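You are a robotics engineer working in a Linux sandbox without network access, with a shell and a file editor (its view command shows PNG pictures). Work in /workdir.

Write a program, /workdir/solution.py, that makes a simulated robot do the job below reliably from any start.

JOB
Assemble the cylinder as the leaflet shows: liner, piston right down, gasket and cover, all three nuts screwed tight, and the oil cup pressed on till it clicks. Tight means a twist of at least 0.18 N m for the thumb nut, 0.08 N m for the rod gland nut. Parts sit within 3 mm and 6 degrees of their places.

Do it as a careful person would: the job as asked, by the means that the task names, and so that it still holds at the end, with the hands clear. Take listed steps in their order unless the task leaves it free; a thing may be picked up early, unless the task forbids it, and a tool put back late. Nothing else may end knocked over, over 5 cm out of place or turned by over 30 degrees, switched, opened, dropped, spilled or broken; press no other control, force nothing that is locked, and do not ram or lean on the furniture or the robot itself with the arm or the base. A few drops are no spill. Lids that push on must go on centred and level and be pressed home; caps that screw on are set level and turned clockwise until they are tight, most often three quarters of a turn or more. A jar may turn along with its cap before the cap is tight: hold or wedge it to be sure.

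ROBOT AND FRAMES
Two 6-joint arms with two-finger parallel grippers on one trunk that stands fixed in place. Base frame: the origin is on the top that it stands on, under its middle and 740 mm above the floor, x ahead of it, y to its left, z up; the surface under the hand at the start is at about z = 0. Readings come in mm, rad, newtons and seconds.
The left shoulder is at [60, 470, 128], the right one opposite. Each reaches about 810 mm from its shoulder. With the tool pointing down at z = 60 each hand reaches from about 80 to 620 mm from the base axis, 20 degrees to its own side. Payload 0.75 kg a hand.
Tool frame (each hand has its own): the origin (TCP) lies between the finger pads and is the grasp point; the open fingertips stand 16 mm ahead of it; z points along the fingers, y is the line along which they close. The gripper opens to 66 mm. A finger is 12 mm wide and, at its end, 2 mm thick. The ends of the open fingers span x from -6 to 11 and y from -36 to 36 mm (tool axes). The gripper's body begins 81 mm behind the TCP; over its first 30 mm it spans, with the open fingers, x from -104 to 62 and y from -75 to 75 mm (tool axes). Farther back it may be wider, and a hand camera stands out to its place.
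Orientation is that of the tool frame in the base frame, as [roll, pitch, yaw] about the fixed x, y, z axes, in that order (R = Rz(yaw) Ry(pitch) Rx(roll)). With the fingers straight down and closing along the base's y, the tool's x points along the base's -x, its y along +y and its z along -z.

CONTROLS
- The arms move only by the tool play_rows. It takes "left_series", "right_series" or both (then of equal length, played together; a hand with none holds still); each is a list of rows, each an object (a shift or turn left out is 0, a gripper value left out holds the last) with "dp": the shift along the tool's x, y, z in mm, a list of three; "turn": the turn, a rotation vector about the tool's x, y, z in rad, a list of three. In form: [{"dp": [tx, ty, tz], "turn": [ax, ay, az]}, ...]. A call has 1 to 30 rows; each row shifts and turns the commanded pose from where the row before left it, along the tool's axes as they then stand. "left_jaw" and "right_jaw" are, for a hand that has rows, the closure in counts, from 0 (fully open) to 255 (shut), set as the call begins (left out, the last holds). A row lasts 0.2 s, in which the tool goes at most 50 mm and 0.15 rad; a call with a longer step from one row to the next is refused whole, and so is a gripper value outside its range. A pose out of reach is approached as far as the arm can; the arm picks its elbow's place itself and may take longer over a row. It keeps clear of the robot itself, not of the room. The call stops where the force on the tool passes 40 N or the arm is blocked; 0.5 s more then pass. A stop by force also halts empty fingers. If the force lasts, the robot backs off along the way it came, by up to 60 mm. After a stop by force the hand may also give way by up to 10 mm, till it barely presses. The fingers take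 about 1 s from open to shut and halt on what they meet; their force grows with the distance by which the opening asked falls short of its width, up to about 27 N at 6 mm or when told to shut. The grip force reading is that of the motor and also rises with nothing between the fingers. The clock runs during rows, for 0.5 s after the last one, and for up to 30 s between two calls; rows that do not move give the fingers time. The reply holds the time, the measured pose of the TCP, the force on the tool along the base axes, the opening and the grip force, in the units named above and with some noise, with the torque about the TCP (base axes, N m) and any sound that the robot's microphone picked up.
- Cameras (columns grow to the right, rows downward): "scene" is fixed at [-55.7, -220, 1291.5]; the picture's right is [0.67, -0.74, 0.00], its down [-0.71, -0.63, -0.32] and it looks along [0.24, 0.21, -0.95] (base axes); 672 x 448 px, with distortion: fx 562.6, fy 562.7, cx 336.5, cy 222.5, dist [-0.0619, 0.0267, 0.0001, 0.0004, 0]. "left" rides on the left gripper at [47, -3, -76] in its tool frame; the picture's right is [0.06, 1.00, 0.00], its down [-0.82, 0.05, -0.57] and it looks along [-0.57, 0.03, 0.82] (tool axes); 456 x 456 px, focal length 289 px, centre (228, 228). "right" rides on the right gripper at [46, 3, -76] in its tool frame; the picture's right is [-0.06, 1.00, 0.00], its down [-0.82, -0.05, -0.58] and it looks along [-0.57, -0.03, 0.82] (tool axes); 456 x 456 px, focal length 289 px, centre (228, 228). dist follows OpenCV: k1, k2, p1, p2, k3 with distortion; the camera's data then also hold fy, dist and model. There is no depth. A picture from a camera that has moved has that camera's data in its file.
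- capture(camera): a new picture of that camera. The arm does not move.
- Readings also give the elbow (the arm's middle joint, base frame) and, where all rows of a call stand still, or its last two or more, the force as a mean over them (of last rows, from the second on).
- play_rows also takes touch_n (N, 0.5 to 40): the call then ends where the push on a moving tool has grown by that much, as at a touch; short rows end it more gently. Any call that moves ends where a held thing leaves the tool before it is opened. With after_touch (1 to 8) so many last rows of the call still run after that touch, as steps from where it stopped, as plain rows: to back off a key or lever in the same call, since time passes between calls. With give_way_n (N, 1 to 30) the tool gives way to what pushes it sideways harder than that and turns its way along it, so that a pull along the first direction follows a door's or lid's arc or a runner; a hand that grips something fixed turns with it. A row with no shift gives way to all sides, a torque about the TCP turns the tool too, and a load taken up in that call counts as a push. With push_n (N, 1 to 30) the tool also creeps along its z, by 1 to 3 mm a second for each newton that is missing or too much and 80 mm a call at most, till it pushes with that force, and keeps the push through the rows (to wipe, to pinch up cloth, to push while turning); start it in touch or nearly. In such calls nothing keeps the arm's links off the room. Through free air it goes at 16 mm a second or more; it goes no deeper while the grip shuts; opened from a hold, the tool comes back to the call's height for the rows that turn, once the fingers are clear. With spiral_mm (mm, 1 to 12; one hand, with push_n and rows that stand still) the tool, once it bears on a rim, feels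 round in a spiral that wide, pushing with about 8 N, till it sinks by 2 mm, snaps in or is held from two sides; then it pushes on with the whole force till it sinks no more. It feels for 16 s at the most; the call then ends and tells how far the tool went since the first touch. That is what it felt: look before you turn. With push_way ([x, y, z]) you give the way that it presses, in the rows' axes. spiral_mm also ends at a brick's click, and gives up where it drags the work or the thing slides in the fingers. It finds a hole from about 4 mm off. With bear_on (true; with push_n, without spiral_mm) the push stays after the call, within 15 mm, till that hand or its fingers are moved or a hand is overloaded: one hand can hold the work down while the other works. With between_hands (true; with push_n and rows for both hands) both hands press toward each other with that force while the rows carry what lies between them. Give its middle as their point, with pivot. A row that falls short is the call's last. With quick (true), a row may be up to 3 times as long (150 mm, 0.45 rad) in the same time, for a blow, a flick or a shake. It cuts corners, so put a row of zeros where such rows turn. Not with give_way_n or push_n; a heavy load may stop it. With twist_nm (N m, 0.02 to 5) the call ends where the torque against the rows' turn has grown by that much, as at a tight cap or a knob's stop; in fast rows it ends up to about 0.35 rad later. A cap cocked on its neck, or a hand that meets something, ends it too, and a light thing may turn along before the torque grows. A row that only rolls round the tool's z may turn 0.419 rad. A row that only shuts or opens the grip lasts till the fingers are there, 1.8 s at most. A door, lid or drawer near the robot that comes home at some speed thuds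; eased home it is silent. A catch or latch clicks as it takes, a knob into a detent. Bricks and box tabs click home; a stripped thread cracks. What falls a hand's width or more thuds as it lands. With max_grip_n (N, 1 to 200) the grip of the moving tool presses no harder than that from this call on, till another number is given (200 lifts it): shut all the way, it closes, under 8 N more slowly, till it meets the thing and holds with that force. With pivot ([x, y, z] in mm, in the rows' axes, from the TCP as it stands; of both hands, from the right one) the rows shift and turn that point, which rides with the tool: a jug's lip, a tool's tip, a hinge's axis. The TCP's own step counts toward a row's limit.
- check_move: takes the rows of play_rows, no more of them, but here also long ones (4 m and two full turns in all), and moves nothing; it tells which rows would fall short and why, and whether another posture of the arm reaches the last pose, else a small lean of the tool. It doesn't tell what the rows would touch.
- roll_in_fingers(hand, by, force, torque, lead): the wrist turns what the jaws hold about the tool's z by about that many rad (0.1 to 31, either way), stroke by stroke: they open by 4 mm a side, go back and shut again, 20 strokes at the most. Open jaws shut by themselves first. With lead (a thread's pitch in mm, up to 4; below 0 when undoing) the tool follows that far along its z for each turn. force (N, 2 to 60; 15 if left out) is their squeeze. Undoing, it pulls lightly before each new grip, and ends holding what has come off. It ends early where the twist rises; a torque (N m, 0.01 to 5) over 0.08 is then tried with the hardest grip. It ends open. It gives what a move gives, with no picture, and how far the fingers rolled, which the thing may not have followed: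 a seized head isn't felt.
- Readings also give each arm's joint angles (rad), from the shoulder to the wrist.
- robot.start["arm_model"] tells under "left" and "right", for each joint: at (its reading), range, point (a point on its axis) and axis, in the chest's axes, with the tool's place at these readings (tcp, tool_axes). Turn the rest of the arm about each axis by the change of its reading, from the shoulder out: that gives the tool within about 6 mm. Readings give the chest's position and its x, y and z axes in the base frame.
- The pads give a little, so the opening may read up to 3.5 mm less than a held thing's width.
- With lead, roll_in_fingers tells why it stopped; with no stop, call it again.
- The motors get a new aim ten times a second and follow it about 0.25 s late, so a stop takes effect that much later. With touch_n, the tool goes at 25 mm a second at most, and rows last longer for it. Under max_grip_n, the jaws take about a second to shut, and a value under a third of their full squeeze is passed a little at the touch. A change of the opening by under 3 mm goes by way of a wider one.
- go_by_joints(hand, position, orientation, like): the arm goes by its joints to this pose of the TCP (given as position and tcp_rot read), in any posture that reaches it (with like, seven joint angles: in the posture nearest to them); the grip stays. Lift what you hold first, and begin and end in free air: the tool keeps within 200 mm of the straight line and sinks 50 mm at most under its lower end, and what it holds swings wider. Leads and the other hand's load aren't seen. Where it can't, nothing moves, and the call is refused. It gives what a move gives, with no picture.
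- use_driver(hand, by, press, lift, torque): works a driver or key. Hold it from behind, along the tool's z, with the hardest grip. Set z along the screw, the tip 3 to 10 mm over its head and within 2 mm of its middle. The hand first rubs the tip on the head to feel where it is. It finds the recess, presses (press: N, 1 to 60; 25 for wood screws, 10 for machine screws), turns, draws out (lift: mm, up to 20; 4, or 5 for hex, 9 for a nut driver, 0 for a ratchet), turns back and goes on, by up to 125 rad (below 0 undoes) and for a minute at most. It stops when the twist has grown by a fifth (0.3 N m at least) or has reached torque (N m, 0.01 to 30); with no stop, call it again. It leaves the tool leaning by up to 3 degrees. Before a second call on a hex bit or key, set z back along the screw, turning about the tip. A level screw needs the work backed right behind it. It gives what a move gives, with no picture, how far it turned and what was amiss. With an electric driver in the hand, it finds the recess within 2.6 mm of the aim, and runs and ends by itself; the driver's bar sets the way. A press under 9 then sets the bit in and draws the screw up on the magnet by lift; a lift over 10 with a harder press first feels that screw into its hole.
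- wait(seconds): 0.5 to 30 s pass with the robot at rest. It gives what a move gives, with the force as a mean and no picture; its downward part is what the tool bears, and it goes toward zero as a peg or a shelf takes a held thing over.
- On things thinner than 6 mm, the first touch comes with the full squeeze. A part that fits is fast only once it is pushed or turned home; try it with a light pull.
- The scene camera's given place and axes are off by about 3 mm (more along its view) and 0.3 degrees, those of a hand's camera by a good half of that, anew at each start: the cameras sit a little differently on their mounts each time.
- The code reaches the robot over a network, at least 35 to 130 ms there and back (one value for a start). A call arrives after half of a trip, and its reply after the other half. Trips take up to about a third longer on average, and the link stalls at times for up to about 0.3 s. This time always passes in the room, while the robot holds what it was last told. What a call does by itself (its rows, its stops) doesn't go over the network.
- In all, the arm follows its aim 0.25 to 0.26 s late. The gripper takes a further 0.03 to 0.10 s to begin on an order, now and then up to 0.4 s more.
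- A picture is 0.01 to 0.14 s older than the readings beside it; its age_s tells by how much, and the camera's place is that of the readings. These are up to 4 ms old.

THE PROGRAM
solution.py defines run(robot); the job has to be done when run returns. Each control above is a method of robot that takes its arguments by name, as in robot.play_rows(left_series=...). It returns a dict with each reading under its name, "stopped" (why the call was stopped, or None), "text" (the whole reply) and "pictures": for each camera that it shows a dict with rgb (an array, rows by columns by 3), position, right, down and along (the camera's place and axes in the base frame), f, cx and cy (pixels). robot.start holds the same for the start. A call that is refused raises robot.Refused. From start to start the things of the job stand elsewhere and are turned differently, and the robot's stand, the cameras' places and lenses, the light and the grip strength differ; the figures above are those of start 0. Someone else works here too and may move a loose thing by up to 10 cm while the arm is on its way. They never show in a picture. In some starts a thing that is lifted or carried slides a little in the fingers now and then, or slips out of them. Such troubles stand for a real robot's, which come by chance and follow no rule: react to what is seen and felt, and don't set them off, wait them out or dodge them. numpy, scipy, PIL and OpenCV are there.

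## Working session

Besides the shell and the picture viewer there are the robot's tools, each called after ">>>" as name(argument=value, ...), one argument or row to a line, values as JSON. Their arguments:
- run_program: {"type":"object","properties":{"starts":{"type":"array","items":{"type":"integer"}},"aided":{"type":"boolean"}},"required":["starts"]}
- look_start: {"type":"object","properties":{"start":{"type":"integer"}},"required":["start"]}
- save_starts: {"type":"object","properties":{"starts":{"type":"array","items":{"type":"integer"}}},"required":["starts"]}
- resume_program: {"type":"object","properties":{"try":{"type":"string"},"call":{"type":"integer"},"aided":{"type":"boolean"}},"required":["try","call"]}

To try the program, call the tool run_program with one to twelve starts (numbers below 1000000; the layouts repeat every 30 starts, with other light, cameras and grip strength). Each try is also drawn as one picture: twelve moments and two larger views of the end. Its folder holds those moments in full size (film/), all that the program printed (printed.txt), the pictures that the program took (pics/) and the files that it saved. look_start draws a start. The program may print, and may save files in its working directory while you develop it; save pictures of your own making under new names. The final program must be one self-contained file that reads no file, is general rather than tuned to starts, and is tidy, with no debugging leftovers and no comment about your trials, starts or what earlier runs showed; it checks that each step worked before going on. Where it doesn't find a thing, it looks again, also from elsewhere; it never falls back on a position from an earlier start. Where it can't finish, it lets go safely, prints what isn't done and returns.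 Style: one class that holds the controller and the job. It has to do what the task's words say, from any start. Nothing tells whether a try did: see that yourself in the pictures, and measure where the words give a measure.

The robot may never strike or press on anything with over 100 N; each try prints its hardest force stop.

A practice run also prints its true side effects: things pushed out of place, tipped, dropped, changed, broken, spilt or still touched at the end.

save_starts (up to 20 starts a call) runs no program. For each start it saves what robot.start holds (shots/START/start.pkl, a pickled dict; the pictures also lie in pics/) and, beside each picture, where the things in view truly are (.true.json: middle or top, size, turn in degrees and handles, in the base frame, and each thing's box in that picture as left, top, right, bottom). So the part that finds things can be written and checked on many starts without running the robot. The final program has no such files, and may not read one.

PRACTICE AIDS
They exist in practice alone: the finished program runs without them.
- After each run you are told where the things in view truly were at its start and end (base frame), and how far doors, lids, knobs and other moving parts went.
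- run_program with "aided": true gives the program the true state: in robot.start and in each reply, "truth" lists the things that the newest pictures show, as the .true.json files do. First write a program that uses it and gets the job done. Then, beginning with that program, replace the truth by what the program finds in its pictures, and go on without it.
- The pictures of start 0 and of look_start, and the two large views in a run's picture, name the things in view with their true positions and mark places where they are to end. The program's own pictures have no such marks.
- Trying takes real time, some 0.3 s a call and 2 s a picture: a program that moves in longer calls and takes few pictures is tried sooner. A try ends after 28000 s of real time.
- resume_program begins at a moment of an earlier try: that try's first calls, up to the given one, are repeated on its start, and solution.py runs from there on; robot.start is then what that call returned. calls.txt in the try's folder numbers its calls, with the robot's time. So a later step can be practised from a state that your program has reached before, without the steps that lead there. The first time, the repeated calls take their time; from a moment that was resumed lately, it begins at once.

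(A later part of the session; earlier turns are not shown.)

```bash
cd /workdir && cat src/d_kinematics.py src/e_parts.py src/f_moving.py
```

```text
# ---------------------------------------------------------------------------- arm kinematics

JOINTS = [0, 1, 3, 4, 5, 6]
# What sets the true tool off from the read one: joint offsets, sag of shoulder and elbow, two link
# lengths, shift and lean of the arm's foot, shift and turn of the hand. These are their spreads.
ERROR_SPREADS = np.r_[[DEG] * 3, [3 * DEG] * 3, [0.7 * DEG] * 2, 2, 2, 7, 7, 3, [0.3 * DEG] * 2, [1.2] * 3, [0.3 * DEG] * 3]


def forward(arm, joints, lengths=None):
    """The tool's pose and the elbow's place at these joint readings."""
    upper, fore = arm.lengths[:2] if lengths is None else np.moveaxis(lengths, -1, 0)
    waist, shoulder, elbow, roll, pitch, spin = np.moveaxis(joints * arm.senses, -1, 0)
    at_elbow = shift(arm.shoulder) @ about(Z, waist) @ about(Y, shoulder + arm.bend) @ along(Z, upper)
    at_wrist = at_elbow @ about(Y, elbow - arm.bend) @ along(Z, fore) @ about(Z, roll)
    return at_wrist @ about(Y, pitch) @ about(Z, spin) @ along(Z, arm.lengths[2]), at_elbow[..., :3, 3]


def backward(arm, pose):
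    """The joint readings for a read pose; the arm is stretched toward one out of its reach."""
    upper, fore, hand = arm.lengths
    wrist = pose[..., :3, 3] - hand * pose[..., :3, 2] - arm.shoulder
    span = np.linalg.norm(wrist, axis=-1)
    fold = np.arccos(np.clip((span ** 2 - upper ** 2 - fore ** 2) / (2 * upper * fore), -1, 1))
    waist = np.arctan2(wrist[..., 1], wrist[..., 0])
    lean = np.arccos(wrist[..., 2] / span) - np.arctan2(fore * np.sin(fold), upper + fore * np.cos(fold))
    rest = about(Y, -lean - fold) @ about(Z, -waist) @ pose
    return arm.senses * np.stack([
        waist, lean - arm.bend, fold + arm.bend, np.arctan2(rest[..., 1, 2], rest[..., 0, 2]),
        tilt(rest), np.arctan2(rest[..., 2, 1], -rest[..., 2, 0])], -1)


def stretch(arm, joints):
    """How far out the wrist is, in units of half a metre; the shoulder's load goes with it."""
    return (arm.lengths[0] * np.sin(joints[..., 1:2] + arm.bend)
            + arm.lengths[1] * np.sin(joints[..., 1:2] + joints[..., 2:3])) / 500


def lead(arm, joints, slack):
    """How far the aims lie from the joints; slack runs from -1 to 1 across each joint's dead band."""
    return slack * dead_band(arm, joints) - stretch(arm, joints) * [0, 0.5 * DEG, 0, 0, 0, 0]


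def dead_band(arm, joints):
    """The half widths of the joints' friction, taken on the small side so as never to overshoot."""
    return (np.array([0.07, 0.05, 0.18, 0.06, 0.09, 0.07]) + stretch(arm, joints) * [0, 0.58, 0, 0, 0, 0]) * DEG


def true_pose(arm, joints, errors=None):
    """Where the tool truly is at these joint readings."""
    errors = arm.errors if errors is None else errors
    bent = joints + errors[..., :6]
    bent[..., 1:3] += errors[..., 6:8] * (stretch(arm, joints) - 1)
    tool = forward(arm, bent, arm.lengths[:2] + errors[..., 8:10])[0]
    foot = shift(arm.shoulder + errors[..., 10:13]) @ turn(errors[..., 13:15] @ [X, Y]) @ shift(-arm.shoulder)
    return foot @ tool @ shift(errors[..., 15:18]) @ turn(errors[..., 18:21])


def solve(arm, pose):
    """The joint readings at which the tool truly has this pose."""
    joints = backward(arm, pose) - arm.errors[:6]
    for _ in range(4):
        ideal = forward(arm, joints + arm.errors[:6])[0]
        joints = backward(arm, pose @ inverse(true_pose(arm, joints)) @ ideal) - arm.errors[:6]
    return joints


def leeway(arm, joints):
    """The angle left to the nearest joint limit, stretched elbow or straight wrist."""
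    fold = joints[..., 2] - arm.bend + min(arm.errors[2], 0)
    limits = np.minimum(joints - arm.ranges[:, 0], arm.ranges[:, 1] - joints).min(-1)
    return np.minimum(limits - 0.08, np.minimum(fold - 0.27, joints[..., 4] - 0.3))


def spaced(arm, route):
    """Close joint readings along a route, and how far the tool has gone or turned at each."""
    fine = np.vstack([route[:1]] + [np.linspace(a, b, 31)[1:] for a, b in zip(route, route[1:])])
    poses = forward(arm, fine)[0]
    steps = twist(poses[:-1], poses[1:])
    lengths = np.maximum(np.linalg.norm(steps[:, :3], axis=1), 290 * np.linalg.norm(steps[:, 3:], axis=1))
    return fine, np.r_[0, np.cumsum(lengths + 1e-6)]


def resampled(fine, gone, marks):
    return np.stack([np.interp(marks, gone, column) for column in fine.T], 1)


def calibrate(arm, rig):
    """Fits the arm's errors to its sightings of the rig, most closely to those in the latest posture."""
    joints = np.array([s.joints for s in arm.sightings])
    seen = np.array([s.seen for s in arm.sightings])
    apart = np.linalg.norm((joints - joints[-1]) * [3, 3, 2, 1, 1, 0.5], axis=1)
    age = np.arange(len(joints))[::-1]
    slack = 0.04 + 0.3 * np.tanh(apart) + 0.1 * np.tanh(age / 3)
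    whiten = np.array([np.linalg.inv(np.linalg.cholesky(s.scatter + np.diag([k ** 2] * 3 + [(k / 200) ** 2] * 3)))
                       for s, k in zip(arm.sightings, slack)])
    probes = np.vstack([np.zeros(len(ERROR_SPREADS)), np.diag(ERROR_SPREADS) * 1e-3])
    for round_ in range(5):
        misses = twist(rig, true_pose(arm, joints, (arm.errors + probes)[:, None]) @ arm.mount @ seen)
        misses = np.einsum("nij,knj->kni", whiten, misses)
        trust = 1 / np.sqrt(1 + (misses[0] ** 2).sum(1) / 25 * (round_ > 1))
        misses = (misses * trust[:, None]).reshape(len(probes), -1)
        rates = (misses[1:] - misses[0]) / 1e-3
        normal = rates @ rates.T + np.eye(len(rates))
        arm.errors = arm.errors - ERROR_SPREADS * np.linalg.solve(
            normal, rates @ misses[0] + arm.errors / ERROR_SPREADS)
    arm.doubts = (np.linalg.cholesky(np.linalg.inv(normal)) * ERROR_SPREADS[:, None]).T


# ---------------------------------------------------------------------------- the parts

def part(name, form, seat, entry, width, grip, bite, release=0.0, round_=True, leans=(0, 10, 20, 30, 40)):
    """seat: its place on the casting; entry: the height at which it begins to go in; width, grip: the
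    span and height at which it is held, bite: how far the fingertips reach past that; release: how far
    above its seat the fingers must let go; leans: the tool's angles to its axis for fitting it."""
    return Record(name=name, form=form, seat=np.array(seat, float), entry=entry, width=width, grip=grip, bite=bite,
                  release=release, round=round_, screws="nut" in name, leans=np.array(leans) * DEG, pose=None, fitted=False)


def parts_list():
    return [part("liner", LINER, (0, 0, 14), 70.1, 37.7, 49, 7, release=19),
            part("piston", PISTON, (0, 0, 14), 70.1, 8, 88, 8),
            part("gasket", GASKET, (0, 0, 70.1), 87.2, 56, 1, 4.5, release=7, round_=False),
            part("cover", COVER, (0, 0, 72.1), 113.5, 56, 4.5, 2.7, round_=False),
            part("thumb nut", THUMB_NUT, (*STUDS[0], 78.8), 87.2, 25.4, 19, 6, leans=[0]),
            part("thumb nut", THUMB_NUT, (*STUDS[1], 78.8), 87.2, 25.4, 19, 6, leans=[0]),
            part("gland nut", GLAND_NUT, (0, 0, 89.2), 113.5, 24.2, 9, 6, leans=[0]),
            part("oil cup", OIL_CUP, (*NIPPLE, 47.3), 56.9, 19.5, 22, 7, leans=(0, 10, 20))]


def grasps(item, lean, yaws):
    """Tool poses in the part's frame: leaning from its axis, with the fingers closing across it."""
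    leaning = about(Y, -lean) @ DOWN
    corners = [(FINGER[k, side], 0, FINGER[k, 0]) for k, side in ((1, 1), (0, 1), (0, 2), (1, 2))]
    rim = carry(leaning, np.vstack([np.linspace(a, b, 80) for a, b in zip(corners, corners[1:])]))
    level = rim[:, 2].min() + item.bite
    touching = rim[rim[:, 2] <= level, 0]
    middle = 0 if item.screws and lean == 0 else (touching.min() + touching.max()) / 2
    return about(Z, np.add(yaws, np.pi / 2)) @ shift([-middle, 0, item.grip - level]) @ leaning


def jaw_counts(gap):
    return int(np.clip(round(255 * (1 - gap / FULL_GAP)), 0, 255))


STAND_OFF = 55.0
LIFT = 35.0
HOVER = 22.0


def open_gap(item):
    return min(item.width + 22, FULL_GAP)


Setback = RuntimeError


class CylinderAssembly:
    """The controller of both arms and the job."""

    def __init__(self, robot):
        self.robot = robot
        self.parts = parts_list()
        self.rig = None
        self.leaflet = None
        self.random = np.random.default_rng(0)
        self.arms = [self.make_arm(side, robot.start) for side in ("left", "right")]
        self.note(robot.start)
        for arm in self.arms:
            self.find_mount(arm, robot.start["pictures"][arm.side])

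    # ------------------------------------------------------------------------ moving

    @staticmethod
    def make_arm(side, start):
        model = start["arm_model"][side]
        points = np.array([*np.array(model["point"])[[1, 3, 5]], model["tcp"]])
        upper = points[1] - points[0]
        sense = np.sign(model["axis"][0][2])
        return Record(side=side, shoulder=points[0] + start["chest position"],
                      lengths=np.linalg.norm(np.diff(points, axis=0), axis=1),
                      bend=np.arctan2(upper @ np.cross(model["axis"][1], Z), upper[2]) - model["at"][1],
                      senses=np.array([sense, 1, 1, sense, 1, sense]), ranges=np.array(model["range"])[JOINTS],
                      errors=np.zeros(len(ERROR_SPREADS)), doubts=np.diag(ERROR_SPREADS), sightings=[],
                      slack=np.zeros(6), held=None, grip=None)

    def note(self, reply):
        """Takes over the readings of a reply."""
        for arm in self.arms:
            pose = shift(reply[f"{arm.side}_position"])
            pose[:3, :3] = Rotation.from_euler("xyz", reply[f"{arm.side}_tcp_rot"]).as_matrix()
            arm.joints = backward(arm, pose)
            arm.gap = reply[f"{arm.side}_finger_gap"]
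            arm.force = np.array(reply[f"{arm.side}_force"])
        return reply

    @staticmethod
    def tool(arm):
        return true_pose(arm, arm.joints)

    def follow(self, arm, path, gap=None, rest=1, **options):
        """Plays a path of joint readings, leading each joint by its friction; tells why it stopped."""
        if gap is not None:
            options[f"{arm.side}_jaw"] = jaw_counts(gap)
        for first in range(0, len(path), 30 - rest):
            points = np.vstack([arm.joints, path[first:first + 30 - rest]])
            bands, slacks = dead_band(arm, points), [arm.slack]
            for step, band in zip(np.diff(points, axis=0), bands[1:]):
                slacks.append(np.clip(slacks[-1] + step * [1, 8, 4, 1, 1, 1] / band, -1, 1))
            poses = forward(arm, points + lead(arm, points, np.array(slacks)))[0]
            rows = [{"dp": step[:3].tolist(), "turn": step[3:].tolist()}
                    for step in twist(np.eye(4), inverse(poses[:-1]) @ poses[1:])]
            reply = self.note(self.robot.play_rows(
                **{f"{arm.side}_series": rows + [{"dp": [0, 0, 0]}] * rest}, **options))
            moved = arm.joints - points[0]
            if reply["stopped"] or "out of reach" in reply["text"]:
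                arm.slack = np.zeros(6)
                return reply["stopped"] or "out of reach"
            arm.slack = np.clip(slacks[-1] + (points[-1] - arm.joints) / bands[-1], -1, 1)
            sliding = (abs(moved) > 0.15 * DEG) & (slacks[-1] * (points[-1] - points[-2]) > 0)
            arm.slack[sliding] = np.sign(slacks[-1][sliding])
        return None

    def glide(self, arm, pose, pace=12.0, **options):
        """Moves the tool along a straight line, by about pace mm a row."""
        start = self.tool(arm)
        by = twist(start, pose)
        count = int(np.ceil(max(np.linalg.norm(by[:3]) / pace, np.linalg.norm(by[3:]) / 0.08, 1)))
        path = solve(arm, twisted(start, np.outer(np.arange(1, count + 1) / count, by)))
        return self.follow(arm, path, **options)

    def steer(self, arm, frame, by, **options):
        """Makes a small twist of a frame fixed in the tool, sparing a joint that would have to reverse."""
        here = self.tool(arm) @ frame
        weights = 1 / np.array([0.3, 0.3, 1.2, 0.5 * DEG, 0.5 * DEG, 0.3 * DEG])
        rates = twist(here, true_pose(arm, arm.joints + 1e-5 * np.eye(6)) @ frame) * weights / 1e-5
        choices = []
        for spared in ((), (1,), (2,)):
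            step, used = np.zeros(6), np.setdiff1d(range(6), spared)
            step[used] = np.linalg.lstsq(rates[used].T, by * weights, rcond=None)[0]
            crossing = abs(np.sign(step) - arm.slack) * (step != 0) * dead_band(arm, arm.joints)
            doubt = np.minimum(0.4 * crossing, 3 * abs(step))[1:3, None] * rates[1:3]
            choices.append((((step @ rates - by * weights) ** 2).sum() + (doubt ** 2).sum(), step))
        step = min(choices, key=lambda choice: choice[0])[1]
        count = int(np.linalg.norm(by[:3]) / 4) + 1
        return self.follow(arm, arm.joints + np.outer(np.arange(1, count + 1) / count, step), rest=0, **options)

    def set_gap(self, arm, gap, **options):
        self.note(self.robot.play_rows(**{f"{arm.side}_series": [{"dp": [0, 0, 0]}] * 2,
                                          f"{arm.side}_jaw": jaw_counts(gap)}, **options))

    def fixtures(self):
        fixed = [(POST, np.eye(4))]
        if self.rig is not None:
            fixed += [(form, self.rig) for form in (BOARD, PEDESTAL, CASTING)]
        if self.leaflet is not None:
            fixed.append((LEAFLET, self.leaflet))
        return fixed

    def standing(self, but=None):
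        """The shapes and poses of the parts that are known and not in a hand."""
        return [(item.form, item.pose) for item in self.parts
                if item.pose is not None and item is not but and all(arm.held is not item for arm in self.arms)]

    def clearance(self, arm, joints, gap, load=None, but=None):
        """The least distance of hand, forearm and load (a shape and its pose in the tool) from anything."""
        tools = true_pose(arm, joints)
        spheres = hand_spheres(gap)
        if load is not None:
            spheres = np.vstack([spheres, np.pad(carry(load[1], load[0].edges[::2, :3]), ((0, 0), (0, 1)))])
        points = carry(tools, spheres[:, :3])
        forearm = np.linspace(points[:, len(hand_spheres(gap)) - 1], forward(arm, joints)[1], 5, axis=1)[:, 1:]
        points = np.concatenate([points, forearm], 1)
        radii = np.r_[spheres[:, 3], [45] * 4]
        flat = points.reshape(-1, 3)
        distance = flat[:, 2].copy()
        for form, pose in self.fixtures() + self.standing(but):
            distance = np.minimum(distance, depth_outside(form, pose, flat))
        return (distance.reshape(len(joints), -1) - radii).min(1)

    def travel(self, arm, goal, gap=None):
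        """Takes the arm to these joint readings on the shortest way found that is clear."""
        width = arm.gap if gap is None else max(gap, arm.gap)
        for margin in (22, 22, 12, 6):
            route = self.find_route(arm, goal, width, margin)
            if route is not None:
                break
        else:
            raise Setback("no clear way for the arm")
        fine, gone = spaced(arm, route)
        count = int(gone[-1] / 32) + 1
        speeds = np.r_[0.4, np.ones(count), 0.6, 0.25] if count > 1 else np.ones(2)
        stopped = self.follow(arm, resampled(fine, gone, np.cumsum(speeds) / speeds.sum() * gone[-1]), gap)
        if stopped:
            raise Setback(f"the arm was stopped on its way: {stopped}")

    def find_route(self, arm, goal, gap, margin):
        """A chain of joint readings that keeps a margin, which may dwindle toward both ends."""
        load = (arm.held.form, arm.grip) if arm.held else None
        ends = np.array([arm.joints, goal])
        tools = true_pose(arm, ends)
        least = self.clearance(arm, ends, gap, load) - 1.5

        def is_clear(joints):
            away = twist(tools[:, None], true_pose(arm, joints))
            wanted = np.minimum((least[:, None] + 0.12 * np.linalg.norm(away[..., :3], axis=2)).min(0), margin)
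            return self.clearance(arm, joints, gap, load) >= wanted

        lifts = np.array([along(Z, up) @ tools @ along(Z, -back) for up, back in (
            (0, 25), (0, 60), (25, 0), (50, 0), (80, 0), (120, 0), (170, 0))]).reshape(-1, 4, 4)
        noise = self.random.normal([0, -0.8, 0.2, 0, 0, 0], [0.5, 0.6, 0.8, 0.3, 0.8, 0.3], (120, 6))
        between = ends[0] + self.random.uniform(-0.2, 1.2, (120, 1)).clip(0, 1) * (ends[1] - ends[0])
        stops = np.vstack([solve(arm, lifts), between + np.geomspace(0.05, 0.7, 120)[:, None] * noise])
        stops = stops[leeway(arm, stops) > -0.05]
        stops = np.vstack([ends, stops[is_clear(stops)]])
        costs = np.linalg.norm((stops[:, None] - stops) * [6, 6, 4, 2, 2, 1], axis=2) + 0.1
        checked = set()
        for _ in range(150):
            before = dijkstra(costs, indices=0, return_predecessors=True)[1]
            if before[1] < 0:
                return None
            chain = [1]
            while chain[0]:
                chain.insert(0, before[chain[0]])
            for leg in set(zip(chain, chain[1:])) - checked:
                fine, gone = spaced(arm, stops[list(leg)])
                if not is_clear(resampled(fine, gone, np.linspace(0, gone[-1], int(gone[-1] / 10) + 3))).all():
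                    costs[leg] = np.inf
                    break
                checked.add(leg)
            else:
                return stops[chain]
        return None
```

```bash
cd /workdir && cat src/g_looking.py src/h_planning.py src/i_handling.py build.py
```

```text
    # ------------------------------------------------------------------------ looking

    def find_mount(self, arm, picture):
        """Finds where the hand's camera sits from where the fingers show in its picture."""
        view = make_view(picture)
        arm.read_mount = view.pose = inverse(forward(arm, arm.joints)[0]) @ view.pose
        fingers = fit([view], [finger_edges(arm.gap)], np.eye(4), stiffness([5] * 3 + [1e-4] * 3), (12, 6, 3, 2))
        arm.mount = inverse(fingers.pose) @ view.pose

    def look(self, arm):
        """A picture from the hand, which also serves to correct the arm's readings."""
        view = make_view(self.robot.capture(camera=arm.side)["pictures"][arm.side])
        joints = backward(arm, view.pose @ inverse(arm.read_mount))
        arm.slack = np.clip(arm.slack + (arm.joints - joints) / dead_band(arm, joints), -1, 1)
        arm.joints = joints
        view.pose = arm.mount
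        covered = np.zeros(view.free.shape, np.uint8)
        for block in finger_blocks(arm.gap):
            cv2.fillConvexPoly(covered, cv2.convexHull(project(view, block).round().astype(np.int32)), 1)
        view.free = cv2.dilate(covered, np.ones((5, 5))) == 0
        view.pose = self.tool(arm) @ arm.mount
        if self.rig is not None:
            self.gauge(arm, view)
        return view

    def gauge(self, arm, view):
        doubts = twist(self.rig, true_pose(arm, arm.joints, arm.errors + arm.doubts) @ arm.mount
                       @ inverse(view.pose) @ self.rig)
        prior = np.linalg.inv(4 * doubts.T @ doubts + np.diag([0.6 ** 2] * 3 + [0.003 ** 2] * 3))
        blockers = self.standing() + ([(arm.held.form, self.tool(arm) @ arm.grip)] if arm.held else [])
        start, reaches = self.rig, (6, 4, 2.5) if len(arm.sightings) > 3 else (12, 8, 5, 3, 2.5)
        if not arm.sightings:
            start = fit([view], [CASTING], slide_search(view, CASTING, start, 60), prior, (10, 6)).pose
        found = fit([view], [CASTING, BOARD], start, prior, reaches, blockers, anchor=self.rig)
        view.gauge = found
        if found.score > 0.55 and found.count > (30 if arm.sightings else 200):
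            arm.sightings.append(Record(joints=arm.joints, seen=inverse(view.pose) @ found.pose, scatter=np.linalg.inv(
                found.information / 3 + stiffness([100] * 3 + [1] * 3))))
            calibrate(arm, self.rig)
            view.pose = self.tool(arm) @ arm.mount

    def see_grip(self, arm, view):
        """Measures how the held part sits in the fingers; tells how well it was seen."""
        item = arm.held
        close = Record(**{**vars(view), "pose": arm.mount, "free": np.ones_like(view.free), "blockers": [
            (shape(*(piece(corners=block) for block in finger_blocks(arm.gap))), np.eye(4))]})
        held_at = along(Z, item.grip)
        spreads = [2, 0.3, 2, 0.6 * DEG, 3 * DEG, 1.5 * DEG]
        into = np.eye(6)
        into[:3, 3:] = -np.cross(arm.grip[:3, :3] @ held_at[:3, 3], np.eye(3)).T
        found = fit([close], [item.form], arm.grip, into.T @ stiffness(spreads) @ into, (8, 5, 3, 2.5))
        return found

    # ------------------------------------------------------------------------ planning

    def strain(self, arm, poses, gap, load=None, but=None, room=1.5):
        """A cost for each series of tool poses (... x n x 4 x 4), infinite if it cannot be taken."""
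        joints = solve(arm, poses.reshape(-1, 4, 4)).reshape(-1, poses.shape[-3], 6)
        free = leeway(arm, joints).min(1)
        free[abs(np.diff(joints, axis=1)).max((1, 2), initial=0) > 1.2] = -1
        cost = np.full(len(joints), np.inf)
        if (free > 0).any():
            able = joints[free > 0]
            clear = self.clearance(arm, able.reshape(-1, 6), gap, load, but).reshape(len(able), -1).min(1)
            cost[free > 0] = np.where(clear > room, 3 * np.exp(-free[free > 0] / 0.12) + 2 * np.exp(-clear / 4)
                                      + 0.15 * (able[:, 0, [3, 5]] ** 2).sum(1), np.inf)
        return cost.reshape(poses.shape[:-3])

    def pick_poses(self, item, lean):
        """The tool poses from which a part may be taken at this lean, and the grips they give."""
        yaws = np.arange(36) * 10 * DEG if item.round else np.array([0, np.pi])
        return item.pose @ grasps(item, lean, yaws)

    def best_pick(self, arm, item, lean):
        tools = self.pick_poses(item, lean)
        ways = np.stack([tools @ along(Z, -back) for back in (0, 20, STAND_OFF)] + [along(Z, LIFT) @ tools], 1)
        cost = self.strain(arm, ways, open_gap(item), but=item)
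        return cost.min(), tools[cost.argmin()]

    def best_put(self, arm, item, place, grip, heights):
        """The cost and the part's pose for putting it at a place, turned as suits the arm best."""
        yaws = np.arange(36) * 10 * DEG if item.round else np.array([0, np.pi])
        poses = place @ about(Z, yaws)
        tools = poses @ inverse(grip)
        ways = np.stack([along(Z, height) @ tools for height in heights], 1)
        cost = self.strain(arm, ways, min(item.width + 8, FULL_GAP), but=item, room=0.5)
        return cost.min(), poses[cost.argmin()]

    def viewpoint(self, arm, point, distance, steep=45 * DEG, unlike=(), yaw=None):
        """Joint readings from which the hand's camera sees a point, if possible from a new side."""
        yaws, leans = (grid.ravel() for grid in np.meshgrid(np.arange(24) * 15 * DEG, np.arange(-25, 40, 12) * DEG))
        aim = arm.mount[:3, 3] + distance * np.array([-0.5, 0, 0.866])
        tools = shift(point) @ about(Z, yaws) @ about(Y, -leans) @ DOWN @ shift(-aim)
        cost = self.strain(arm, tools[:, None], FULL_GAP, room=20) + 2 * (leans + 30 * DEG - steep) ** 2
        eyes = (tools @ arm.mount)[:, :3, 3]
        for eye in unlike:
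            cost += 3 * np.exp(-np.linalg.norm(unit(eyes - point) - unit(eye - point), axis=1) / 0.4)
        if yaw is not None: cost += 5 * (1 - np.cos(yaws - yaw))
        return solve(arm, tools[cost.argmin()]) if cost.min() < np.inf else None

    def park(self, arm):
        side = np.sign(arm.shoulder[1])
        return self.travel(arm, backward(arm, shift(arm.shoulder + [200, -side * 40, 100])
                                         @ about(Z, -side * 0.4) @ DOWN), FULL_GAP)

    def seat(self, item):
        return self.rig @ shift(item.seat)

    def fit_heights(self, item):
        return item.release, (item.release + item.entry - item.seat[2]) / 2 + 5, item.entry - item.seat[2] + HOVER

    def plan_direct(self, item):
        plans = []
        for arm, lean in itertools.product(self.arms, item.leans):
            grip = inverse(grasps(item, lean, 0))
            put = self.best_put(arm, item, self.seat(item), grip, self.fit_heights(item))[0]
            if put < np.inf:
                pick, tool = self.best_pick(arm, item, lean)
                plans.append(Record(cost=pick + 2 * put + 1.5 * lean, arm=arm, tool=tool, lean=lean))
        return min(plans, key=lambda plan: plan.cost, default=Record(cost=np.inf))

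    # ------------------------------------------------------------------------ handling

    def approach(self, arm, frame, goal, end=0.0, tolerance=0.6, way=-Z):
        """Brings a frame fixed in the tool along a way till it is end mm short of the goal, and never
        backs, since the joints jump where they reverse; tells if it arrived within the tolerance."""
        for _ in range(25):
            miss = twist(self.tool(arm) @ frame, goal)
            left = miss[:3] @ way - end
            aside = miss[:3] - (miss[:3] @ way) * way
            off = max(np.linalg.norm(aside), 40 * abs(miss[5]))
            if left < 1 and off < tolerance:
                return True
            if left < -1.2:
                return False
            step = np.clip(0.35 * left + 0.3, 0.2, 7)
            if self.steer(arm, frame, np.r_[0.7 * aside + step * way, 0.6 * miss[3:]]):
                return False
        return False

    def sink(self, arm, goal, end, pace, free_force):
        """Lowers the held part toward end mm above the goal, till it bears on something; tells its height."""
        for _ in range(60):
            miss = twist(self.tool(arm) @ arm.grip, goal)
            left = -miss[2] - end
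            if left < 0.7 or arm.force[2] > free_force + 5:
                break
            if self.steer(arm, arm.grip, np.r_[0.4 * miss[:2], -min(pace, 0.6 * left + 0.3), 0.4 * miss[3:]]):
                break
        return -twist(self.tool(arm) @ arm.grip, goal)[2]

    def roll(self, arm, angle, pace=0.41, gap=None, **options):
        """Turns the hand about its own axis, after setting the fingers; tells the torque that resists at the end."""
        count = int(abs(angle) / pace) + 1
        rows = [{"turn": [0, 0, angle / count]}] * count
        if gap is not None:
            rows, options[f"{arm.side}_jaw"] = [{"dp": [0, 0, 0]}] + rows, jaw_counts(gap)
        reply = self.note(self.robot.play_rows(**{f"{arm.side}_series": rows}, **options))
        arm.slack[5] = np.sign(angle) * arm.senses[5]
        return np.inf if reply["stopped"] else -forward(arm, arm.joints)[0][:3, 2] @ reply[f"{arm.side}_moment"]

    def regrip(self, arm, item, back):
        """Opens, turns the hand back, centres it on the nut and shuts it; tells the nut's height."""
        self.roll(arm, -back, gap=item.width + 6)
        view = self.look(arm)
        found = fit([view], [item.form], item.pose, stiffness([1, 1, 2, 0.02, 0.02, 0.01]), (8, 5, 3))
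        item.pose = found.pose
        height = item.pose[2, 3] - self.seat(item)[2, 3]
        tips = shift([-arm.errors[15], -arm.errors[16], FINGERTIP])
        goal = self.seat(item)[:3, 3] + Z * (height + item.grip - item.bite)
        for _ in range(5):
            here = self.tool(arm) @ tips
            miss = twist(here, shift(goal) @ swing(here[:3, 2], -Z) @ shift(-here[:3, 3]) @ here)
            if np.linalg.norm(miss[:2]) < 0.9 and -2 < miss[2] < 3.5:
                break
            self.steer(arm, tips, np.r_[0.7 * miss[:2], 0.6 * miss[2] if not -1 < miss[2] < 3 else 0, 0.5 * miss[3:]])
        self.set_gap(arm, 0)
        return found.score, height, miss

import glob
open('/workdir/core.py','w').write(''.join(open(f).read() for f in sorted(glob.glob('/workdir/src/*.py'))))
```

```bash
cd /workdir && cat dev.py x1.py x2.py lay.py mont.py
```

```text
import sys,pickle,time,json
sys.path.insert(0,'/workdir')
from core import *
import core
np.set_printoptions(precision=2,suppress=True,linewidth=170)
NAMES={'cylinder liner':'liner','piston':'piston','cover gasket':'gasket','cylinder cover':'cover','thumb nut':'thumb nut','rod gland nut':'gland nut','oil cup':'oil cup'}
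def draw(view,items,scale=2,crop=None,flip=True,text=''):
    im=cv2.resize(view.rgb[...,::-1],None,fx=scale,fy=scale,interpolation=cv2.INTER_CUBIC)
    for k,(form,pose) in enumerate(items):
        for u in visible_edges(view,form,pose,[it for j,it in enumerate(items) if j!=k])[1]:
            cv2.circle(im,tuple(((u+.5)*scale*16-8).astype(int)),11,(0,255,0) if k else (255,0,255),-1,cv2.LINE_AA,4)
    if crop is not None:
        c=(np.clip(project(view,[crop[0]])[0],crop[1],np.array(view.free.shape[::-1])-crop[1])*scale).astype(int);r=int(crop[1]*scale);im=im[c[1]-r:c[1]+r,c[0]-r:c[0]+r]
    im=im[::-1,::-1].copy() if flip else im
    cv2.putText(im,text,(3,14),0,0.5,(0,255,255),1);return im
def tw(x): return '[%s | %s]'%(' '.join('%.2f'%v for v in x[:3]),' '.join('%.2f'%v for v in x[3:]/DEG))
def load_truth(job,things):
    nuts=0
    for t in things:
        c=np.array(t['centre'])
        if t['name']=='cylinder casting': job.rig=shift([c[0],c[1],9])
        elif t['name']=='leaflet': job.leaflet=shift([c[0],c[1],0])@about(Z,(t['yaw']+90)*DEG)@along(X,-96.5)
        elif t['name'] in NAMES:
            its=[p for p in job.parts if p.name==NAMES[t['name']]];it=its[0]
            if len(its)>1: it=its[nuts];nuts+=1
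            it.pose=shift([c[0],c[1],t['foot_top_z'][0]])@about(Z,(t['yaw']+90)*DEG)
def saved_truth(n):
    out={}
    for cam in('scene','left','right'):
        for f in __import__('glob').glob(f'/workdir/shots/{n%30}/pics/*{cam}.true.json'):
            for t in json.load(open(f))['things']: out[(t['name'],tuple(t['centre']))]=t
    return list(out.values())

class Counted:
    def __init__(s,robot,n=0): s.r=robot;s.n=n;s.start=robot.start;s.Refused=robot.Refused
    def __getattr__(s,name):
        f=getattr(s.r,name)
        def g(**k):
            out=f(**k);s.n+=1;return out
        return g
class Dev(CylinderAssembly):
    verbose=True;npic=0
    def __init__(s,robot): super().__init__(Counted(robot))
    def note(s,r):
        s.reply=r
        if r.get('heard'): print('   HEARD',r['heard'],'at call',s.robot.n)
        return super().note(r)
    def tail(s):
        t=s.reply['text'];return t[t.find('chest axes'):].split('\n',1)[-1].replace('\n',' | ')[:400]
    def say(s,arm,tag,target=None):
        print('#%d %6.1f %-10s'%(s.robot.n,s.reply['time'],tag),tw(twist(target,s.tool(arm))) if target is not None else '','F',arm.force,'M',np.array(s.reply[arm.side+'_moment']),'gap',arm.gap,s.reply[arm.side+'_gripper_force'],(s.reply['stopped'] or '')[:60])
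    def snap(s,arm,tag,crop=None):
        v=s.look(arm);s.npic+=1
        its=[(a.held.form,s.tool(a)@a.grip) for a in s.arms if a.held]+[(CASTING,s.rig)]+s.standing()
        cv2.imwrite(f'd{s.npic:02d}.png',draw(v,its,2,crop,flip=False,text=''))
        print('   look',s.npic,tag,'score %.2f n %d'%(v.gauge.score,v.gauge.count),tw(twist(s.rig,v.gauge.pose)));return v
    def save(s,tag):
        d={k:v for k,v in vars(s).items() if k not in('robot','reply')};d['calls']=s.robot.n
        pickle.dump(d,open(f'state_{tag}.pkl','wb'));print('SAVED',tag,'at call',s.robot.n)
    @classmethod
    def resume(c,robot,path):
        s=c.__new__(c);d=pickle.load(open(path,'rb'));s.robot=Counted(robot,d.pop('calls'));vars(s).update(d)
        for old,new in zip(s.parts,parts_list()):
            for k,v in vars(new).items():
                if k not in('pose','fitted') and (k in('form','seat','entry','width','grip','bite','release','leans') or not hasattr(old,k)): setattr(old,k,v)
        if 'left_position' in robot.start: s.note(robot.start)
        return s
from dev import *
class J(Dev):
    def steer(s,arm,frame,by,**o):
        r=super().steer(arm,frame,by,**o)
        if s.goal is not None:
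            e=twist(s.goal,s.tool(arm)@frame);print('        %5.1f'%e[2],e[:2],e[3:]/DEG,'F',arm.force,arm.slack[1:3],r or '')
        return r
    goal=None
    def calib(s,arm,k=4):
        eyes=[]
        for i in range(k):
            s.travel(arm,s.viewpoint(arm,s.rig[:3,3]+[0,0,40],260 if i==0 else 200,unlike=eyes),66)
            eyes.append(s.snap(arm,'cal').pose[:3,3])
        print(arm.errors[:8]/DEG,arm.errors[8:13],arm.errors[15:18])
    def take(s,arm,it,lean):
        c,tool=s.best_pick(arm,it,lean);rel=inverse(it.pose)@tool;s.goal=None
        print(it.name,c);s.travel(arm,solve(arm,tool@along(Z,-STAND_OFF)),66);v=s.snap(arm,'pre')
        f=fit([v],[it.form],it.pose,stiffness([5,5,.4,.005,.005,.1]),(12,6,3,2.5));print('   part %.2f'%f.score,f.count,tw(twist(it.pose,f.pose)));it.pose=f.pose
        tool=it.pose@rel
        s.glide(arm,tool@along(Z,-25),gap=open_gap(it))
        print(s.approach(arm,along(Z,10),tool@along(Z,10),0,.8,tool[:3,2]));s.say(arm,'settled',tool)
        s.set_gap(arm,0);s.say(arm,'shut',tool);arm.held=it;arm.grip=inverse(s.tool(arm))@it.pose
        s.glide(arm,along(Z,LIFT)@tool,6)
    def grip(s,arm,tag):
        v=s.snap(arm,tag);f=s.see_grip(arm,v);print('   grip %.2f'%f.score,f.count,tw(twist(arm.grip,f.pose)),'held at',(f.pose@along(Z,arm.held.grip))[:3,3])
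        if f.score>.6: arm.grip=f.pose
    def put(s,arm,it):
        top=(113.5 if it.name=='gasket' else it.entry)-it.seat[2];e=it.entry-it.seat[2]
        c,pose=s.best_put(arm,it,s.seat(it),arm.grip,(it.release,e,top+HOVER))
        T=lambda h:along(Z,h)@pose@inverse(arm.grip)
        s.travel(arm,solve(arm,T(top+HOVER)));s.say(arm,'hover',T(top+HOVER));s.grip(arm,'hover');s.goal=pose
        s.approach(arm,arm.grip,pose,e+11,2);s.grip(arm,'e+11')
        print(s.approach(arm,arm.grip,pose,e+1.5,.5));base=arm.force[2]
        h=s.sink(arm,pose,e-6,2,base);print('sunk to',h);s.grip(arm,'in')
        if h<e-4 and not it.screws:
            h=s.sink(arm,pose,it.release or -3,4,max(base,arm.force[2]));print('sunk to',h);s.grip(arm,'down')
        s.target=pose
    def release(s,arm):
        it=arm.held;pose=s.target
        s.set_gap(arm,min(66,it.width+8));s.say(arm,'open');arm.held=None;it.pose=pose
        s.glide(arm,along(Z,25)@s.tool(arm),5);s.glide(arm,s.tool(arm)@along(Z,-25),gap=66);v=s.snap(arm,'after')
        f=fit([v],[it.form],pose,stiffness([1,1,4,.02,.02,.01]),(10,5,3),s.standing(it)+[(CASTING,s.rig)]);print('   placed %.2f'%f.score,f.count,tw(twist(pose,f.pose)))
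def run(robot):
    j=J(robot);load_truth(j,saved_truth(0));L,R=j.arms
    j.park(R);j.calib(L,3);j.park(L);j.calib(R,3);j.park(R);j.save('cal')
    for it,lean in zip(j.parts[:4],(10,10,20,20)):
        j.take(L,it,lean*DEG);j.save('took_'+it.name);j.put(L,it);j.release(L);j.save(it.name)
    j.park(L);j.take(R,j.parts[5],0);j.save('took_nut');j.put(R,j.parts[5]);j.save('nut_on')
from x1 import *
def run(robot):
    j=J.resume(robot,'/workdir/runs/018_start0/state_gland_on.pkl');L,R=j.arms;arm=R
    def yaw(name):
        r=j.robot.capture(camera='right');t=r['truth'];t=t['things'] if isinstance(t,dict) else t
        return [(x['yaw'],x['centre']) for x in t if name in x['name'] and x['centre'][2]>60]+[(x['yaw'],x['centre']) for x in t if 'casting' in x['name']]
    it=j.parts[6];it.bite=4;j.goal=j.target;print(j.sink(arm,j.target,-2,3,3.5));j.goal=None;j.save('gland_down');arm.held=None;it.pose=j.tool(arm)@arm.grip
    for k in range(12):
        t=j.roll(arm,2.9-arm.joints[5],twist_nm=.06);j.say(arm,'stroke %.3f'%t)
        if t>.07: break
        print(j.regrip(arm,it,2.9+arm.joints[5]),yaw('gland'))
    print(j.regrip(arm,it,2.+arm.joints[5]),yaw('gland'));j.save('gland_snug')
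    for k in range(12):
        print('%.3f'%j.roll(arm,.12,.06),arm.joints[5]/DEG,yaw('gland'),j.reply.get('heard'))
        if k%5==4: print(j.regrip(arm,it,.3))
    j.set_gap(arm,31);j.glide(arm,along(Z,40)@j.tool(arm),5)
    it=j.parts[7];j.take(R,it,0);j.put(R,it);j.goal=None;j.save('cup_on');print(yaw('cup'))
    for p in(10,14,18):
        j.note(j.robot.play_rows(right_series=[{'dp':[0,0,0]}]*6,push_n=p));j.say(arm,'press %d'%p,j.target@inverse(arm.grip));print(j.reply.get('heard'),yaw('cup'))
        if j.reply.get('heard'): break
    j.grip(arm,'pressed');j.release(arm)
import json,pickle,numpy as np
for s in range(30):
    t=json.load(open(f'shots/{s}/pics/000_scene.true.json'))['things']
    d=pickle.load(open(f'shots/{s}/start.pkl','rb'))
    print('---',s,'L',d['left_position'],'R',d['right_position'],'cam',d['scene']['position'] if 'scene' in d else d['pictures']['scene']['position'], 'sh',d['arm_model']['left']['point'][1],d['arm_model']['right']['point'][1], d['chest position'])
    print('  '+' | '.join(f"{x['name'].replace('cylinder ','')} {x['centre'][0]:.0f},{x['centre'][1]:.0f},{x['foot_top_z'][0]:.0f}-{x['foot_top_z'][1]:.0f} y{x['yaw']:.0f}{' T%s'%x['tilt'] if x['tilt'] else ''}{'' if 'box' in x else ' HID'}" for x in t))
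import cv2,numpy as np,sys,glob,os
def mont(files,out,cols=4,scale=1,flip=True,label=True):
    ims=[]
    for f in files:
        im=cv2.imread(f) if isinstance(f,str) else f
        if isinstance(f,str) and flip and 'scene' not in f and 'film' not in f: im=im[::-1,::-1]
        im=cv2.resize(im,None,fx=scale,fy=scale,interpolation=cv2.INTER_CUBIC if scale>1 else cv2.INTER_AREA)
        if label and isinstance(f,str): cv2.putText(im,os.path.basename(f)[:-4],(3,14),0,0.5,(0,255,255),1)
        ims.append(im)
    h=max(i.shape[0] for i in ims);w=max(i.shape[1] for i in ims)
    rows=(len(ims)+cols-1)//cols
    M=np.zeros((rows*h,cols*w,3),np.uint8)
    for k,i in enumerate(ims): M[k//cols*h:k//cols*h+i.shape[0],k%cols*w:k%cols*w+i.shape[1]]=i
    cv2.imwrite(out,M)
if __name__=='__main__':
    mont(sys.argv[3:],'v/m.png',int(sys.argv[1]),float(sys.argv[2]))
```

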